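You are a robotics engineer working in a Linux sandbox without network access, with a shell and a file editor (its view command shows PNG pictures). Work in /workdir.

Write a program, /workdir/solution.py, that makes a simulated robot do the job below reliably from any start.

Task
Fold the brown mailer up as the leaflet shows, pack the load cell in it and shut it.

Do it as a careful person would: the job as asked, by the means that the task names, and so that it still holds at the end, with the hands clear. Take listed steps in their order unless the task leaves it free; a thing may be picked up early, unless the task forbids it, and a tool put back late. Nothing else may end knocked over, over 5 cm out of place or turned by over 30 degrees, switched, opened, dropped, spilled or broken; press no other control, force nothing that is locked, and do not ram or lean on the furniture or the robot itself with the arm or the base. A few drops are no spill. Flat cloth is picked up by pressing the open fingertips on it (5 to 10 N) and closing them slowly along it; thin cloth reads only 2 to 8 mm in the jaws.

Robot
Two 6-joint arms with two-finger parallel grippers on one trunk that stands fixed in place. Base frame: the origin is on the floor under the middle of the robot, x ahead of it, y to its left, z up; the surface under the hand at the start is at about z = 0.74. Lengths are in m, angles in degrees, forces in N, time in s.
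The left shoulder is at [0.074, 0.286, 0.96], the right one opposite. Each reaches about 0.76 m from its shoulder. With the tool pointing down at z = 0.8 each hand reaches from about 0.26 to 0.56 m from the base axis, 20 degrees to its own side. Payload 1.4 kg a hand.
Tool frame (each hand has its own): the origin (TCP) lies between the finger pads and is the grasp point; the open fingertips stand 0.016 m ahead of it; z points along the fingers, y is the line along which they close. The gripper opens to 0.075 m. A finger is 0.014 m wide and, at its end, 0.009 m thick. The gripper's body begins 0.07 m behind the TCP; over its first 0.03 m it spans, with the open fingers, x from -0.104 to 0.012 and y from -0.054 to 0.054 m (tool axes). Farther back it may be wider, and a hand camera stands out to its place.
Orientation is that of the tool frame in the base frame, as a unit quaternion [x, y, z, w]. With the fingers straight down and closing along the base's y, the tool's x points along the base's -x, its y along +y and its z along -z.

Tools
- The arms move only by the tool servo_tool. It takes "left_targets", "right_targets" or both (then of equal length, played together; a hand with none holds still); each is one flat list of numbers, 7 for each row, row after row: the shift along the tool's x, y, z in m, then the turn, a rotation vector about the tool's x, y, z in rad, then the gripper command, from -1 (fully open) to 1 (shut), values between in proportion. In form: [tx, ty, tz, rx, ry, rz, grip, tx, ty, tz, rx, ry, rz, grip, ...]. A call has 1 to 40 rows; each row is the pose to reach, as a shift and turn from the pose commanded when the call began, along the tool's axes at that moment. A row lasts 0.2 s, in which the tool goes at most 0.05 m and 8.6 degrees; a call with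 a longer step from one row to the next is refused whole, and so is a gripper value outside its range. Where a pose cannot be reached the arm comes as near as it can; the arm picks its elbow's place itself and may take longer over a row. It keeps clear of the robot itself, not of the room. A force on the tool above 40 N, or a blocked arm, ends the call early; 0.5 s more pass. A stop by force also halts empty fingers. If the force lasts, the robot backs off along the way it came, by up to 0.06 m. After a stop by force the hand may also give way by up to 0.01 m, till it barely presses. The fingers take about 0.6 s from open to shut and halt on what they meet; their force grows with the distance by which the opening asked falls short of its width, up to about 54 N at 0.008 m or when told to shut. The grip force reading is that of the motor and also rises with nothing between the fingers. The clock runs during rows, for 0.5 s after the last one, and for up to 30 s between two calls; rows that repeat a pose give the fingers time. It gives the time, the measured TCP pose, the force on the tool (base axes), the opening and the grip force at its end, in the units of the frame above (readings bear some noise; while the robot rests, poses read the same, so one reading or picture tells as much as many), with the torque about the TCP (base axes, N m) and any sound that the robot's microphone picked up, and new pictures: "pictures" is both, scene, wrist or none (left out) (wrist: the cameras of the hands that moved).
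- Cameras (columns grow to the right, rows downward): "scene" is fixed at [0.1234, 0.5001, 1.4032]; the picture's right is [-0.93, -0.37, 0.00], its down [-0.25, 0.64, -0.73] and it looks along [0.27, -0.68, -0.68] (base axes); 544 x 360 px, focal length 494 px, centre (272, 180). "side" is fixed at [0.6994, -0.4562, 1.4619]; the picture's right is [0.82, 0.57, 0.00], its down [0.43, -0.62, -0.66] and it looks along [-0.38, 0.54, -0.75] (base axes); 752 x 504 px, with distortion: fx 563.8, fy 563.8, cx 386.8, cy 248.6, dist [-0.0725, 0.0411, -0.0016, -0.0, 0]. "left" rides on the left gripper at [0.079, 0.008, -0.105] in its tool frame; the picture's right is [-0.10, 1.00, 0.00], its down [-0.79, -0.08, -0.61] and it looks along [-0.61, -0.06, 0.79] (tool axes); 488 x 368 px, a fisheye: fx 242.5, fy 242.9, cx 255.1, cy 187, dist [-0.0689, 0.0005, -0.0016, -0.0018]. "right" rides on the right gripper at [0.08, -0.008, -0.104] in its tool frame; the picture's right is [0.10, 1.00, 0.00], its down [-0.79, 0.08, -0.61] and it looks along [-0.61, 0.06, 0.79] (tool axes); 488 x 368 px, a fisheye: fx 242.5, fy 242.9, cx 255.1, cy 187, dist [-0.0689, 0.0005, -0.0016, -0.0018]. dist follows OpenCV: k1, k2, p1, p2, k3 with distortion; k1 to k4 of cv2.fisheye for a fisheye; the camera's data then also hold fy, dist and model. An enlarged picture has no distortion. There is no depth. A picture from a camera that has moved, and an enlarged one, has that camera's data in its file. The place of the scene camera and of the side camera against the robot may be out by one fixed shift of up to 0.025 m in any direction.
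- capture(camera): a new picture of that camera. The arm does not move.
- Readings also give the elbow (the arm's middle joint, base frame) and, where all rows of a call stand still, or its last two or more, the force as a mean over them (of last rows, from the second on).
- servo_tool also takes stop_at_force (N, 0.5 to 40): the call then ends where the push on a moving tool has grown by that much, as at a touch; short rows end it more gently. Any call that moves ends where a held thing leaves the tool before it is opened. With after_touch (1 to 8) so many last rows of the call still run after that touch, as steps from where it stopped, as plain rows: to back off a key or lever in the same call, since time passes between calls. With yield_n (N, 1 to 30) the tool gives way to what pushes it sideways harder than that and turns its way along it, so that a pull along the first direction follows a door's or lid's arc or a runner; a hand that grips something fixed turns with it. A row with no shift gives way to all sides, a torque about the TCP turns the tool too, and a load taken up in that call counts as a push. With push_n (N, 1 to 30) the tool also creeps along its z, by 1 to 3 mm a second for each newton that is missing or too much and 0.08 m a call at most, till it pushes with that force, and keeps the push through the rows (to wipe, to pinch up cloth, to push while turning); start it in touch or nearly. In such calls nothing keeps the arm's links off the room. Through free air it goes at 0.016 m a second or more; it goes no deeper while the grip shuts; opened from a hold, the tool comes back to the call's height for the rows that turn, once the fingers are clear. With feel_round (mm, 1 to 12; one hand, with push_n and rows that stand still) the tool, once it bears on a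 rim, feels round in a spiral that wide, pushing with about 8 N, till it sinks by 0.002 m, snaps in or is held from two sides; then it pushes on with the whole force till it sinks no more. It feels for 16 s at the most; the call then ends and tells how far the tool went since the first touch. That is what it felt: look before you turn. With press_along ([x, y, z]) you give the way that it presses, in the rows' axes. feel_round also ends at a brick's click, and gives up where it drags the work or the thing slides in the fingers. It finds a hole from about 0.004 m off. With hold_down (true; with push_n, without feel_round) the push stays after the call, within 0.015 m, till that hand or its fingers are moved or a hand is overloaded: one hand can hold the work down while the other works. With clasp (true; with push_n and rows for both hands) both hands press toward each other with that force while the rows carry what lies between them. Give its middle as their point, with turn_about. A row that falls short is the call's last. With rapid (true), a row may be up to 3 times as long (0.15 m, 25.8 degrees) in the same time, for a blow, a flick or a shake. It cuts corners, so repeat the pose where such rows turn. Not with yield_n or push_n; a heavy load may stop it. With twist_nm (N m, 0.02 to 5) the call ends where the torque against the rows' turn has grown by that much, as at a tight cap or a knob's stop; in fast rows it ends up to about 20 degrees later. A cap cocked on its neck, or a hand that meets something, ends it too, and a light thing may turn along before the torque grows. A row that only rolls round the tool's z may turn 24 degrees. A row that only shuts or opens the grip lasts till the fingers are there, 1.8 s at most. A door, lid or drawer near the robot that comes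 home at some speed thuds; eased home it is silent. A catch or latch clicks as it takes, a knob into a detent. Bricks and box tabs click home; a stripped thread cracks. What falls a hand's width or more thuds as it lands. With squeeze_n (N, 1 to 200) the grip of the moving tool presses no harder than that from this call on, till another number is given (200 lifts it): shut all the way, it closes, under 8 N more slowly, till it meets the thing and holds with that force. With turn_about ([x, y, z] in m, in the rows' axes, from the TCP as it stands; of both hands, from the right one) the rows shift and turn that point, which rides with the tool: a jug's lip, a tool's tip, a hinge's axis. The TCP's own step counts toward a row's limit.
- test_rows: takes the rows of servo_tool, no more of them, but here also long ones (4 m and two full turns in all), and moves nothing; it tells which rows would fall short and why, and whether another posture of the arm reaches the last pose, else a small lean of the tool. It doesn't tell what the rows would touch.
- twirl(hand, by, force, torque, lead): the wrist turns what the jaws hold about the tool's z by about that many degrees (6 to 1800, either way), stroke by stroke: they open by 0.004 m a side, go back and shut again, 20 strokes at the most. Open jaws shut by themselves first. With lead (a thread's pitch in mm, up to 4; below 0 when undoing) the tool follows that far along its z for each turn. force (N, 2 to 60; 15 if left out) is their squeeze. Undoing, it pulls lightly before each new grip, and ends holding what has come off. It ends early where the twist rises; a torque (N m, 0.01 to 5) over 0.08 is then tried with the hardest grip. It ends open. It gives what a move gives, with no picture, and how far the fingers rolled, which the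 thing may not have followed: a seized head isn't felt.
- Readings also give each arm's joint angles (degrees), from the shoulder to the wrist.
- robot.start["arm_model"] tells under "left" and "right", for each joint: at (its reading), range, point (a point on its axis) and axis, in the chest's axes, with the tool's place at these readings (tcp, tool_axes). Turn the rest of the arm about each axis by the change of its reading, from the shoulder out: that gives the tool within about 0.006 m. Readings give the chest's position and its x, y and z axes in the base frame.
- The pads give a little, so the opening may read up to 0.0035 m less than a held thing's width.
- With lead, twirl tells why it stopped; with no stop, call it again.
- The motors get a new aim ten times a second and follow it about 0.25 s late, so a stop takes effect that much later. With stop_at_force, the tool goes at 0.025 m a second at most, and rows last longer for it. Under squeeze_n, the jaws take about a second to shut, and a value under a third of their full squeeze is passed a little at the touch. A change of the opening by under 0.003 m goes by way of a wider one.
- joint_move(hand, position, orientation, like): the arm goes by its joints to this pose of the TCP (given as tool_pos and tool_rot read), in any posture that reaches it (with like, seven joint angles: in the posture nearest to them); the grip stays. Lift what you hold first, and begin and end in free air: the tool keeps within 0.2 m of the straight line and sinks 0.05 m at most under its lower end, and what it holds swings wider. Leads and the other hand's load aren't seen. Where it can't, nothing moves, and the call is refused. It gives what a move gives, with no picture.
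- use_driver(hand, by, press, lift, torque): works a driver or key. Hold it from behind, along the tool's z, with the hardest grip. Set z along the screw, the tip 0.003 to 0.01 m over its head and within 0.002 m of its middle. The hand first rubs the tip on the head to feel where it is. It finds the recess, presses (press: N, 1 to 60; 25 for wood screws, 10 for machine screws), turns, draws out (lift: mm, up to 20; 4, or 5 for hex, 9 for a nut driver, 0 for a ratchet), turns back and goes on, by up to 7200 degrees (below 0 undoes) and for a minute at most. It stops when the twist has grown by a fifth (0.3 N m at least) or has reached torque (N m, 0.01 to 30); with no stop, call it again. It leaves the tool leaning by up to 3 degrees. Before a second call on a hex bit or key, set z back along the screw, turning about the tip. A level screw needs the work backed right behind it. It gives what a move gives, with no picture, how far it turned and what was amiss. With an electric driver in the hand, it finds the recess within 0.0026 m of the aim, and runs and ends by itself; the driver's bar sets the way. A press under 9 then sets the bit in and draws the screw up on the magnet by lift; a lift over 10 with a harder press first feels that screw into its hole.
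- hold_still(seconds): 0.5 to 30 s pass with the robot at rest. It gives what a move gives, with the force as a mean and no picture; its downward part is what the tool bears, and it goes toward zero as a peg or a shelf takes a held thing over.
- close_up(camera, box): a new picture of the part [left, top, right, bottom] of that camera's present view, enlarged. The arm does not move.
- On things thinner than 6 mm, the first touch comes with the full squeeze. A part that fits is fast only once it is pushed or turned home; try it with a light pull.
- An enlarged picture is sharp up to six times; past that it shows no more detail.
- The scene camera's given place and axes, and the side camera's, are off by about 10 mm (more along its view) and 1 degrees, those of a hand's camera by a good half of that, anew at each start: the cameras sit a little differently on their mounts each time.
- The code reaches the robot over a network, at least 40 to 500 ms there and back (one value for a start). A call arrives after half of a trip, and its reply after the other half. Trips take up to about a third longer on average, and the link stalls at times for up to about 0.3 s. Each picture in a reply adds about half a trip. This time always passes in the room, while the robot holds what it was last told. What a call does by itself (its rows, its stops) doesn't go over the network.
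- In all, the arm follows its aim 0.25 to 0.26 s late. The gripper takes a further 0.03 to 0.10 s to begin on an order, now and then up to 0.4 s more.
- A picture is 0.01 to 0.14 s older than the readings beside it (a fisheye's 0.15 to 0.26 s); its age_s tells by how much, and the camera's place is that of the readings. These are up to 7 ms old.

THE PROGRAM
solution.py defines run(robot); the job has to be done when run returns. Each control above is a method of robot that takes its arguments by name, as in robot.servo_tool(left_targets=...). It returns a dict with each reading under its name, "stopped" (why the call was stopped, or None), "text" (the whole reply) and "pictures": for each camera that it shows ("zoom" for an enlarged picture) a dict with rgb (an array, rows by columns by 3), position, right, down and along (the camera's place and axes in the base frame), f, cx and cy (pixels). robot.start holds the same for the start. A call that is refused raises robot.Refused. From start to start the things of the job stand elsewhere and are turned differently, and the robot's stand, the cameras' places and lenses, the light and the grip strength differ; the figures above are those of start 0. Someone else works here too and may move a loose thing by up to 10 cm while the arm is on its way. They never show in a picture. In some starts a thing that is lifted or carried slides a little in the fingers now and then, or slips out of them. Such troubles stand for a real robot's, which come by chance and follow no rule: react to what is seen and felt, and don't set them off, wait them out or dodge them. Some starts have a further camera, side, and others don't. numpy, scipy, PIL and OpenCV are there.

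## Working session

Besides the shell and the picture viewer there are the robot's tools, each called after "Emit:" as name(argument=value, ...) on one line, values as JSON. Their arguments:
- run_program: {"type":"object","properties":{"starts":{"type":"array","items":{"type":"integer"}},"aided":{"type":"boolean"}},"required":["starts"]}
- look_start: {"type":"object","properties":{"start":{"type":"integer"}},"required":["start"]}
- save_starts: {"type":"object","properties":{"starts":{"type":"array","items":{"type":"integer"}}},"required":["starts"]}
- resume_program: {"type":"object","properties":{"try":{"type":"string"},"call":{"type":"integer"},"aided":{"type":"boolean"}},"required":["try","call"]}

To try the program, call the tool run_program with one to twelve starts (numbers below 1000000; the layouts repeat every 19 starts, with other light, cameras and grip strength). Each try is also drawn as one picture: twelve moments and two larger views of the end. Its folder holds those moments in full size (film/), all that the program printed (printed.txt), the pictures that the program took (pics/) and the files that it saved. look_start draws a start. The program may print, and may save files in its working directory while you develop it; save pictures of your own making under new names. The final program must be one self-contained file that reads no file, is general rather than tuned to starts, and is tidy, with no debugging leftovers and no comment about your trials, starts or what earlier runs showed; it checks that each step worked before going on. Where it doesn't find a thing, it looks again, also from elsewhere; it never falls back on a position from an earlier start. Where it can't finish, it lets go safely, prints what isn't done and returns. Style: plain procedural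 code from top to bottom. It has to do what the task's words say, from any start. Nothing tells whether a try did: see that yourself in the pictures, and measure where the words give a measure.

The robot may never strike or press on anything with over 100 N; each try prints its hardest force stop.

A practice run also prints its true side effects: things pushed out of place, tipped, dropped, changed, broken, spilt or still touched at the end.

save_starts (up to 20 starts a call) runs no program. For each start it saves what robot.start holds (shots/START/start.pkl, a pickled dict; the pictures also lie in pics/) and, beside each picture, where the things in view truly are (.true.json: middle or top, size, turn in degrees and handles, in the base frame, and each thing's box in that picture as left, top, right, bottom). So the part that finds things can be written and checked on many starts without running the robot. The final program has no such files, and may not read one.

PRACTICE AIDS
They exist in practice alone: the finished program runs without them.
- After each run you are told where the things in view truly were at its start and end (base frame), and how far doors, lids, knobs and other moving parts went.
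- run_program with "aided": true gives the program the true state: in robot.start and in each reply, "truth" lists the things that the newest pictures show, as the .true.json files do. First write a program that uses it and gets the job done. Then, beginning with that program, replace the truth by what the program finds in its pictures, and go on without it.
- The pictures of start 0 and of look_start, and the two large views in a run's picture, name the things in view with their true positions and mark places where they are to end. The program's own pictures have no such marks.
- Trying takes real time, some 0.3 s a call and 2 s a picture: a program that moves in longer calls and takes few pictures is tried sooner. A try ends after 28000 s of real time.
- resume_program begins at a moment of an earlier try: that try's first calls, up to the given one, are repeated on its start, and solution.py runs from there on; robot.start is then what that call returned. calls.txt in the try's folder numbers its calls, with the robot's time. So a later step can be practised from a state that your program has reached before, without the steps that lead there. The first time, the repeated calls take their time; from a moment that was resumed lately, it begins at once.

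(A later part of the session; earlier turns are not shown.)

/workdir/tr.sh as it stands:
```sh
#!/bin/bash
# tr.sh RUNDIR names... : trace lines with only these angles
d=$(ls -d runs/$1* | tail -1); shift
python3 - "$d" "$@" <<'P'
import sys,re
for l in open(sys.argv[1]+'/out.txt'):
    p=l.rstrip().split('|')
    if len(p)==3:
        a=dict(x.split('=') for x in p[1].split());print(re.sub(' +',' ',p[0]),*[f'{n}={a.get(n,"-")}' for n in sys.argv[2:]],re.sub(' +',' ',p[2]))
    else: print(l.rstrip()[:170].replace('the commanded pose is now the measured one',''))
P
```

Emit:
run_program(starts=[10,12,7,0,3,5], aided=true)

```text
start 10: the program ran to its end; ended at 864 s after 457 calls; force stops 0; side effects: none; picture: runs/073_start10/film.png
truly, at the start (base frame, m): brown mailer middle [0.4, 0.043, 0.741], turned -73.0 degrees; load cell middle [0.547, -0.141, 0.758], turned 27.0 degrees; brown mailer inside top [0.404, 0.044, 0.743], turned -73.0 degrees; brown mailer left front ear middle [0.31, 0.108, 0.741], turned to -0.0 degrees (shut 90.0, open 0.0); red cable nut middle [0.435, -0.377, 0.897], turned -90.0 degrees; brown mailer left outer wall middle [0.371, 0.137, 0.741], turned to -0.0 degrees (shut 90.0, open 0.0); cable bushing middle [0.435, -0.377, 0.881], turned -90.0 degrees; brown mailer left wall top middle [0.363, 0.163, 0.741], turned to -0.0 degrees (shut 90.0, open 0.0); brown mailer front wall middle [0.335, 0.023, 0.741], turned to 0.0 degrees (shut 90.0, open 0.0); blue head plate middle [0.435, -0.377, 0.869], turned -90.0 degrees; brown mailer left inner wall middle [0.355, 0.189, 0.741], turned to -0.0 degrees (shut 90.0, open 0.0); rubber middle [0.435, -0.377, 0.855], turned -90.0 degrees; neck disc middle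 [0.435, -0.377, 0.842], turned -90.0 degrees; brown mailer left back ear middle [0.438, 0.148, 0.741], turned to 0.0 degrees (shut 90.0, open 0.0); rubber middle [0.435, -0.377, 0.83], turned -90.0 degrees; brown mailer back wall middle [0.466, 0.064, 0.741], turned to -0.0 degrees (shut 90.0, open 0.0)
truly, at the end (base frame, m): brown mailer middle [0.441, 0.079, 0.741], turned -83.0 degrees; load cell middle [0.44, 0.093, 0.761], turned 26.0 degrees; brown mailer inside top [0.445, 0.08, 0.743], turned -83.0 degrees; red cable nut middle [0.435, -0.377, 0.897], turned -90.0 degrees; cable bushing middle [0.435, -0.377, 0.881], turned -90.0 degrees; blue head plate middle [0.435, -0.377, 0.869], turned -90.0 degrees; rubber middle [0.435, -0.377, 0.855], turned -90.0 degrees; neck disc middle [0.435, -0.377, 0.842], turned -90.0 degrees; rubber middle [0.435, -0.377, 0.83], turned -90.0 degrees; neck disc middle [0.435, -0.377, 0.817], turned -90.0 degrees; rubber middle [0.435, -0.377, 0.805], turned -90.0 degrees; neck disc middle [0.435, -0.377, 0.792], turned -90.0 degrees; rubber middle [0.435, -0.377, 0.78], turned -90.0 degrees; cracked rubber middle [0.465, -0.237, 0.748], turned -90.0 degrees; brown mailer left lid wing middle [0.432, 0.141, 0.804], turned to 89.2 degrees (shut 90.0, open 0.0); brown mailer left wall top middle [0.433, 0.149, 0.791], turned to 79.1 degrees (shut 90.0, open 0.0)
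truly, parts that move: brown mailer left front ear turns from 90 (shut) to 0 (open) degrees: -0 at the start, -0 to 146.1 on the way, 89.3 at the end; brown mailer left outer wall turns from 90 (shut) to 0 (open) degrees: -0 at the start, -0 to 90.6 on the way, 89.5 at the end; brown mailer left wall top turns from 90 (shut) to 0 (open) degrees: -0 at the start, -0.1 to 97.3 on the way, 79.1 at the end; brown mailer front wall turns from 90 (shut) to 0 (open) degrees: 0 at the start, 0 to 106.2 on the way, 87.8 at the end; brown mailer left inner wall turns from 90 (shut) to 0 (open) degrees: -0 at the start, -0.1 to 108.9 on the way, 99.9 at the end; brown mailer left back ear turns from 90 (shut) to 0 (open) degrees: 0 at the start, 0 to 153 on the way, 89.3 at the end; brown mailer back wall turns from 90 (shut) to 0 (open) degrees: -0 at the start, -0 to 128 on the way, 91.5 at the end; brown mailer left lid wing turns from 90 (shut) to 0 (open) degrees: 0 at the start, -0.8 to 172 on the way, 89.2 at the end

start 12: the program ran to its end; ended at 891 s after 474 calls; force stops 0; side effects: none; picture: runs/073_start12/film.png
truly, at the start (base frame, m): brown mailer middle [0.39, 0.06, 0.741], turned -1.0 degrees; load cell middle [0.379, -0.176, 0.758], turned -19.0 degrees; brown mailer inside top [0.39, 0.064, 0.743], turned -1.0 degrees; brown mailer left back ear middle [0.303, 0.128, 0.741], turned to 0.0 degrees (shut 90.0, open 0.0); brown mailer left outer wall middle [0.292, 0.061, 0.741], turned to -0.0 degrees (shut 90.0, open 0.0); brown mailer left wall top middle [0.265, 0.062, 0.741], turned to -0.0 degrees (shut 90.0, open 0.0); brown mailer back wall middle [0.391, 0.128, 0.741], turned to -0.0 degrees (shut 90.0, open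 0.0); brown mailer left inner wall middle [0.238, 0.062, 0.741], turned to -0.0 degrees (shut 90.0, open 0.0); brown mailer left lid wing middle [0.313, 0.197, 0.741], turned to 0.0 degrees (shut 90.0, open 0.0); brown mailer left front ear middle [0.301, -0.006, 0.741], turned to -0.0 degrees (shut 90.0, open 0.0); brown mailer lid middle [0.393, 0.195, 0.741], turned to -0.0 degrees (shut 90.0, open 0.0); brown mailer front wall middle [0.389, -0.008, 0.741], turned to 0.0 degrees (shut 90.0, open 0.0); brown mailer right back ear middle [0.48, 0.125, 0.741], turned to 0.0 degrees (shut 90.0, open 0.0); cracked rubber middle [0.515, -0.287, 0.748], turned -90.0 degrees; brown mailer tuck flap middle [0.394, 0.258, 0.741], turned to -0.0 degrees (shut 90.0, open 0.0); brown mailer right front ear middle [0.478, -0.008, 0.741], turned to -0.0 degrees (shut 90.0, open 0.0)
truly, at the end (base frame, m): brown mailer middle [0.418, 0.051, 0.741], turned -110.0 degrees; load cell middle [0.424, 0.054, 0.761], turned -58.0 degrees; brown mailer inside top [0.422, 0.05, 0.743], turned -110.0 degrees; red cable nut middle [0.485, -0.427, 0.897], turned -90.0 degrees; cable bushing middle [0.485, -0.427, 0.881], turned -90.0 degrees; blue head plate middle [0.485, -0.427, 0.869], turned -90.0 degrees; rubber middle [0.485, -0.427, 0.855], turned -90.0 degrees; neck disc middle [0.485, -0.427, 0.842], turned -90.0 degrees; rubber middle [0.485, -0.427, 0.83], turned -90.0 degrees; neck disc middle [0.485, -0.427, 0.817], turned -90.0 degrees; rubber middle [0.485, -0.427, 0.805], turned -90.0 degrees; neck disc middle [0.485, -0.427, 0.792], turned -90.0 degrees; rubber middle [0.485, -0.427, 0.78], turned -90.0 degrees; brown mailer left front ear middle [0.413, 0.128, 0.768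], turned to 89.1 degrees (shut 90.0, open 0.0); brown mailer left wall top middle [0.442, 0.117, 0.791], turned to 78.6 degrees (shut 90.0, open 0.0); cracked rubber middle [0.515, -0.287, 0.748], turned -90.0 degrees
truly, parts that move: brown mailer left back ear turns from 90 (shut) to 0 (open) degrees: 0 at the start, 0 to 151.2 on the way, 89 at the end; brown mailer left outer wall turns from 90 (shut) to 0 (open) degrees: -0 at the start, -0 to 90.9 on the way, 89.3 at the end; brown mailer left wall top turns from 90 (shut) to 0 (open) degrees: -0 at the start, -0.1 to 97 on the way, 78.6 at the end; brown mailer back wall turns from 90 (shut) to 0 (open) degrees: -0 at the start, -0 to 117.3 on the way, 60.4 at the end; brown mailer left inner wall turns from 90 (shut) to 0 (open) degrees: -0 at the start, -0 to 109 on the way, 100.4 at the end; brown mailer left lid wing turns from 90 (shut) to 0 (open) degrees: 0 at the start, 0 to 172 on the way, 89.9 at the end; brown mailer left front ear turns from 90 (shut) to 0 (open) degrees: -0 at the start, -0 to 150.4 on the way, 89.1 at the end; brown mailer lid turns from 90 (shut) to 0 (open) degrees: -0 at the start, -0.1 to 27.2 on the way, 11.1 at the end

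start 7: the program ran to its end; ended at 275 s after 140 calls; force stops 3, the hardest at 40 N; side effects: none; picture: runs/073_start7/film.png
truly, at the start (base frame, m): brown mailer middle [0.331, 0.088, 0.741], turned -96.0 degrees; load cell middle [0.33, -0.127, 0.758], turned 154.0 degrees; brown mailer inside top [0.335, 0.087, 0.743], turned -96.0 degrees; brown mailer right inner wall middle [0.315, -0.064, 0.741], turned to -0.0 degrees (shut 90.0, open 0.0); brown mailer left wall top middle [0.344, 0.213, 0.741], turned to -0.0 degrees (shut 90.0, open 0.0); brown mailer left outer wall middle [0.341, 0.185, 0.741], turned to -0.0 degrees (shut 90.0, open 0.0); brown mailer left inner wall middle [0.347, 0.24, 0.741], turned to -0.0 degrees (shut 90.0, open 0.0); brown mailer right wall top middle [0.318, -0.038, 0.741], turned to -0.0 degrees (shut 90.0, open 0.0); brown mailer left front ear middle [0.274, 0.183, 0.741], turned to -0.0 degrees (shut 90.0, open 0.0); brown mailer right outer wall middle [0.321, -0.01, 0.741], turned to -0.0 degrees (shut 90.0, open 0.0); brown mailer left back ear middle [0.407, 0.169, 0.741], turned to 0.0 degrees (shut 90.0, open 0.0); brown mailer right back ear middle [0.388, -0.007, 0.741], turned to 0.0 degrees (shut 90.0, open 0.0); brown mailer right front ear middle [0.255, 0.007, 0.741], turned to -0.0 degrees (shut 90.0, open 0.0); cracked rubber middle [0.415, -0.187, 0.748], turned -90.0 degrees; brown mailer front wall middle [0.263, 0.095, 0.741], turned to 0.0 degrees (shut 90.0, open 0.0); brown mailer back wall middle [0.399, 0.08, 0.741], turned to -0.0 degrees (shut 90.0, open 0.0)
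truly, at the end (base frame, m): brown mailer middle [0.36, 0.076, 0.742], turned -95.0 degrees; load cell middle [0.533, -0.09, 0.758], turned -145.0 degrees; brown mailer inside top [0.364, 0.076, 0.743], turned -95.0 degrees; red cable nut middle [0.385, -0.327, 0.897], turned -90.0 degrees; cable bushing middle [0.385, -0.327, 0.881], turned -90.0 degrees; blue head plate middle [0.385, -0.327, 0.869], turned -90.0 degrees; rubber middle [0.385, -0.327, 0.855], turned -90.0 degrees; neck disc middle [0.385, -0.327, 0.842], turned -90.0 degrees; rubber middle [0.385, -0.327, 0.83], turned -90.0 degrees; neck disc middle [0.385, -0.327, 0.817], turned -90.0 degrees; rubber middle [0.385, -0.327, 0.805], turned -90.0 degrees; neck disc middle [0.385, -0.327, 0.792], turned -90.0 degrees; rubber middle [0.385, -0.327, 0.78], turned -90.0 degrees; brown mailer left inner wall middle [0.373, 0.229, 0.742], turned to -0.0 degrees (shut 90.0, open 0.0); brown mailer left front ear middle [0.307, 0.17, 0.757], turned to 0.0 degrees (shut 90.0, open 0.0); brown mailer left wall top middle [0.371, 0.202, 0.742], turned to -0.1 degrees (shut 90.0, open 0.0)
truly, parts that move: brown mailer right inner wall turns from 90 (shut) to 0 (open) degrees: -0 at the start, -0 to -0 on the way, -0 at the end; brown mailer left wall top turns from 90 (shut) to 0 (open) degrees: -0 at the start, -0.1 to -0 on the way, -0.1 at the end; brown mailer left outer wall turns from 90 (shut) to 0 (open) degrees: -0 at the start, -0 to 1 on the way, 0.6 at the end; brown mailer left inner wall turns from 90 (shut) to 0 (open) degrees: -0 at the start, -0.1 to -0 on the way, -0 at the end; brown mailer right wall top turns from 90 (shut) to 0 (open) degrees: -0 at the start, -0.1 to -0 on the way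, -0.1 at the end; brown mailer left front ear turns from 90 (shut) to 0 (open) degrees: -0 at the start, -0 to -0 on the way, 0 at the end; brown mailer right outer wall turns from 90 (shut) to 0 (open) degrees: -0 at the start, -0 to 1 on the way, 0.8 at the end; brown mailer left back ear turns from 90 (shut) to 0 (open) degrees: 0 at the start, 0 to 0 on the way, 0 at the end

start 0: the program ran to its end; ended at 1034 s after 421 calls; force stops 0; side effects: none; picture: runs/073_start0/film.png
truly, at the start (base frame, m): brown mailer middle [0.294, -0.034, 0.741], turned -102.0 degrees; load cell middle [0.368, -0.214, 0.758], turned 69.0 degrees; brown mailer inside top [0.298, -0.035, 0.743], turned -102.0 degrees; brown mailer right inner wall middle [0.262, -0.183, 0.741], turned to -0.0 degrees (shut 90.0, open 0.0); brown mailer left front ear middle [0.247, 0.067, 0.741], turned to -0.0 degrees (shut 90.0, open 0.0); red cable nut middle [0.385, -0.477, 0.897], turned -90.0 degrees; brown mailer left outer wall middle [0.315, 0.062, 0.741], turned to -0.0 degrees (shut 90.0, open 0.0); cable bushing middle [0.385, -0.477, 0.881], turned -90.0 degrees; brown mailer left wall top middle [0.321, 0.089, 0.741], turned to -0.0 degrees (shut 90.0, open 0.0); brown mailer right wall top middle [0.267, -0.157, 0.741], turned to -0.0 degrees (shut 90.0, open 0.0); blue head plate middle [0.385, -0.477, 0.869], turned -90.0 degrees; brown mailer front wall middle [0.227, -0.019, 0.741], turned to 0.0 degrees (shut 90.0, open 0.0); brown mailer left inner wall middle [0.326, 0.116, 0.741], turned to -0.0 degrees (shut 90.0, open 0.0); rubber middle [0.385, -0.477, 0.855], turned -90.0 degrees; cracked rubber middle [0.415, -0.337, 0.748], turned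 -90.0 degrees; brown mailer right outer wall middle [0.273, -0.13, 0.741], turned to -0.0 degrees (shut 90.0, open 0.0)
truly, at the end (base frame, m): brown mailer middle [0.389, 0.039, 0.741], turned -68.0 degrees; load cell middle [0.554, -0.236, 0.758], turned 36.0 degrees; brown mailer inside top [0.393, 0.041, 0.743], turned -68.0 degrees; red cable nut middle [0.385, -0.477, 0.897], turned -90.0 degrees; cable bushing middle [0.385, -0.477, 0.881], turned -90.0 degrees; blue head plate middle [0.385, -0.477, 0.869], turned -90.0 degrees; rubber middle [0.385, -0.477, 0.855], turned -90.0 degrees; neck disc middle [0.385, -0.477, 0.842], turned -90.0 degrees; rubber middle [0.385, -0.477, 0.83], turned -90.0 degrees; neck disc middle [0.385, -0.477, 0.817], turned -90.0 degrees; rubber middle [0.385, -0.477, 0.805], turned -90.0 degrees; neck disc middle [0.385, -0.477, 0.792], turned -90.0 degrees; rubber middle [0.385, -0.477, 0.78], turned -90.0 degrees; cracked rubber middle [0.415, -0.337, 0.748], turned -90.0 degrees; brown mailer left lid wing middle [0.417, 0.135, 0.832], turned to -1.1 degrees (shut 90.0, open 0.0); brown mailer left wall top middle [0.363, 0.105, 0.791], turned to 77.8 degrees (shut 90.0, open 0.0)
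truly, parts that move: brown mailer right inner wall turns from 90 (shut) to 0 (open) degrees: -0 at the start, -0.2 to 11.8 on the way, -0.2 at the end; brown mailer left front ear turns from 90 (shut) to 0 (open) degrees: -0 at the start, -0 to 146.6 on the way, 89.2 at the end; brown mailer left outer wall turns from 90 (shut) to 0 (open) degrees: -0 at the start, -0 to 90.6 on the way, 89.4 at the end; brown mailer left wall top turns from 90 (shut) to 0 (open) degrees: -0 at the start, -0 to 97.5 on the way, 77.8 at the end; brown mailer right wall top turns from 90 (shut) to 0 (open) degrees: -0 at the start, -0 to 106.2 on the way, 47.8 at the end; brown mailer front wall turns from 90 (shut) to 0 (open) degrees: 0 at the start, 0 to 104.8 on the way, 76.3 at the end; brown mailer left inner wall turns from 90 (shut) to 0 (open) degrees: -0 at the start, -0 to 108.2 on the way, 101.2 at the end; brown mailer right outer wall turns from 90 (shut) to 0 (open) degrees: -0 at the start, -0 to 90.5 on the way, 9.3 at the end

start 3: the program ran to its end; ended at 178 s after 92 calls; force stops 0; side effects: none; picture: runs/073_start3/film.png
truly, at the start (base frame, m): brown mailer middle [0.433, 0.135, 0.741], turned -142.0 degrees; load cell middle [0.408, -0.113, 0.758], turned 3.0 degrees; brown mailer inside top [0.435, 0.132, 0.743], turned -142.0 degrees; brown mailer front wall middle [0.391, 0.188, 0.741], turned to 0.0 degrees (shut 90.0, open 0.0); brown mailer right front ear middle [0.322, 0.132, 0.741], turned to -0.0 degrees (shut 90.0, open 0.0); brown mailer right outer wall middle [0.356, 0.074, 0.741], turned to -0.0 degrees (shut 90.0, open 0.0); brown mailer left front ear middle [0.461, 0.242, 0.741], turned to -0.0 degrees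 (shut 90.0, open 0.0); brown mailer right wall top middle [0.334, 0.057, 0.741], turned to -0.0 degrees (shut 90.0, open 0.0); brown mailer right inner wall middle [0.313, 0.04, 0.741], turned to -0.0 degrees (shut 90.0, open 0.0); brown mailer left outer wall middle [0.51, 0.196, 0.741], turned to -0.0 degrees (shut 90.0, open 0.0); brown mailer back wall middle [0.476, 0.081, 0.741], turned to -0.0 degrees (shut 90.0, open 0.0); brown mailer right back ear middle [0.405, 0.028, 0.741], turned to 0.0 degrees (shut 90.0, open 0.0); brown mailer left wall top middle [0.532, 0.213, 0.741], turned to -0.0 degrees (shut 90.0, open 0.0); brown mailer left back ear middle [0.544, 0.138, 0.741], turned to 0.0 degrees (shut 90.0, open 0.0); brown mailer left inner wall middle [0.553, 0.23, 0.741], turned to -0.0 degrees (shut 90.0, open 0.0); brown mailer lid middle [0.517, 0.029, 0.741], turned to -0.0 degrees (shut 90.0, open 0.0)
truly, at the end (base frame, m): brown mailer middle [0.433, 0.135, 0.741], turned -142.0 degrees; load cell middle [0.408, -0.113, 0.758], turned 3.0 degrees; brown mailer inside top [0.435, 0.132, 0.743], turned -142.0 degrees; red cable nut middle [0.435, -0.377, 0.897], turned -90.0 degrees; cable bushing middle [0.435, -0.377, 0.881], turned -90.0 degrees; blue head plate middle [0.435, -0.377, 0.869], turned -90.0 degrees; rubber middle [0.435, -0.377, 0.855], turned -90.0 degrees; neck disc middle [0.435, -0.377, 0.842], turned -90.0 degrees; rubber middle [0.435, -0.377, 0.83], turned -90.0 degrees; neck disc middle [0.435, -0.377, 0.817], turned -90.0 degrees; rubber middle [0.435, -0.377, 0.805], turned -90.0 degrees; neck disc middle [0.435, -0.377, 0.792], turned -90.0 degrees; rubber middle [0.435, -0.377, 0.78], turned -90.0 degrees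; brown mailer front wall middle [0.391, 0.188, 0.741], turned to 0.0 degrees (shut 90.0, open 0.0); cracked rubber middle [0.465, -0.237, 0.748], turned -90.0 degrees; brown mailer left front ear middle [0.461, 0.242, 0.741], turned to -0.0 degrees (shut 90.0, open 0.0)
truly, parts that move: brown mailer front wall turns from 90 (shut) to 0 (open) degrees: 0 at the start, 0 to 0 on the way, 0 at the end; brown mailer right front ear turns from 90 (shut) to 0 (open) degrees: -0 at the start, -0 to -0 on the way, -0 at the end; brown mailer right outer wall turns from 90 (shut) to 0 (open) degrees: -0 at the start, -0 to -0 on the way, -0 at the end; brown mailer left front ear turns from 90 (shut) to 0 (open) degrees: -0 at the start, -0 to -0 on the way, -0 at the end; brown mailer right wall top turns from 90 (shut) to 0 (open) degrees: -0 at the start, -0 to -0 on the way, -0 at the end; brown mailer right inner wall turns from 90 (shut) to 0 (open) degrees: -0 at the start, -0 to -0 on the way, -0 at the end; brown mailer left outer wall turns from 90 (shut) to 0 (open) degrees: -0 at the start, -0 to -0 on the way, -0 at the end; brown mailer back wall turns from 90 (shut) to 0 (open) degrees: -0 at the start, -0 to -0 on the way, -0 at the end

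start 5: the program ran to its end; ended at 912 s after 410 calls; force stops 2, the hardest at 40 N; side effects: none; picture: runs/073_start5/film.png
truly, at the start (base frame, m): brown mailer middle [0.508, 0.215, 0.741], turned -124.0 degrees; load cell middle [0.585, -0.058, 0.758], turned -114.0 degrees; brown mailer inside top [0.511, 0.213, 0.743], turned -124.0 degrees; brown mailer right front ear middle [0.403, 0.178, 0.741], turned to -0.0 degrees (shut 90.0, open 0.0); brown mailer front wall middle [0.451, 0.252, 0.741], turned to 0.0 degrees (shut 90.0, open 0.0); red cable nut middle [0.535, -0.277, 0.897], turned -90.0 degrees; cable bushing middle [0.535, -0.277, 0.881], turned -90.0 degrees; blue head plate middle [0.535, -0.277, 0.869], turned -90.0 degrees; rubber middle [0.535, -0.277, 0.855], turned -90.0 degrees; brown mailer right outer wall middle [0.454, 0.133, 0.741], turned to -0.0 degrees (shut 90.0, open 0.0); brown mailer right wall top middle [0.438, 0.11, 0.741], turned to -0.0 degrees (shut 90.0, open 0.0); neck disc middle [0.535, -0.277, 0.842], turned -90.0 degrees; brown mailer right inner wall middle [0.423, 0.087, 0.741], turned to -0.0 degrees (shut 90.0, open 0.0); rubber middle [0.535, -0.277, 0.83], turned -90.0 degrees; neck disc middle [0.535, -0.277, 0.817], turned -90.0 degrees; rubber middle [0.535, -0.277, 0.805], turned -90.0 degrees
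truly, at the end (base frame, m): brown mailer middle [0.441, 0.239, 0.741], turned -100.0 degrees; load cell middle [0.607, -0.037, 0.758], turned -89.0 degrees; brown mailer inside top [0.445, 0.239, 0.743], turned -100.0 degrees; brown mailer tuck flap middle [0.493, 0.23, 0.896], turned to 1.2 degrees (shut 90.0, open 0.0); brown mailer left wall top middle [0.452, 0.309, 0.791], turned to 79.4 degrees (shut 90.0, open 0.0); red cable nut middle [0.535, -0.277, 0.897], turned -90.0 degrees; brown mailer left front ear middle [0.423, 0.313, 0.768], turned to 89.2 degrees (shut 90.0, open 0.0); brown mailer left lid wing middle [0.503, 0.309, 0.833], turned to -1.2 degrees (shut 90.0, open 0.0); cable bushing middle [0.535, -0.277, 0.881], turned -90.0 degrees; brown mailer front wall middle [0.393, 0.247, 0.765], turned to 78.9 degrees (shut 90.0, open 0.0); blue head plate middle [0.535, -0.277, 0.869], turned -90.0 degrees; brown mailer left inner wall middle [0.452, 0.305, 0.768], turned to 99.6 degrees (shut 90.0, open 0.0); brown mailer left outer wall middle [0.453, 0.312, 0.766], turned to 89.4 degrees (shut 90.0, open 0.0); rubber middle [0.535, -0.277, 0.855], turned -90.0 degrees; brown mailer lid middle [0.49, 0.231, 0.833], turned to -1.0 degrees (shut 90.0, open 0.0); neck disc middle [0.535, -0.277, 0.842], turned -90.0 degrees
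truly, parts that move: brown mailer right front ear turns from 90 (shut) to 0 (open) degrees: -0 at the start, -0 to 143.6 on the way, 77.9 at the end; brown mailer front wall turns from 90 (shut) to 0 (open) degrees: 0 at the start, 0 to 107.9 on the way, 78.9 at the end; brown mailer right outer wall turns from 90 (shut) to 0 (open) degrees: -0 at the start, -0 to 90.6 on the way, 51.5 at the end; brown mailer right wall top turns from 90 (shut) to 0 (open) degrees: -0 at the start, -1.7 to 99.1 on the way, 32.2 at the end; brown mailer right inner wall turns from 90 (shut) to 0 (open) degrees: -0 at the start, -1.2 to 100.2 on the way, 56.3 at the end; brown mailer left front ear turns from 90 (shut) to 0 (open) degrees: -0 at the start, -0 to 142.8 on the way, 89.2 at the end; brown mailer left outer wall turns from 90 (shut) to 0 (open) degrees: -0 at the start, -0 to 90.5 on the way, 89.4 at the end; brown mailer back wall turns from 90 (shut) to 0 (open) degrees: -0 at the start, -0 to 129.2 on the way, 87 at the end
```

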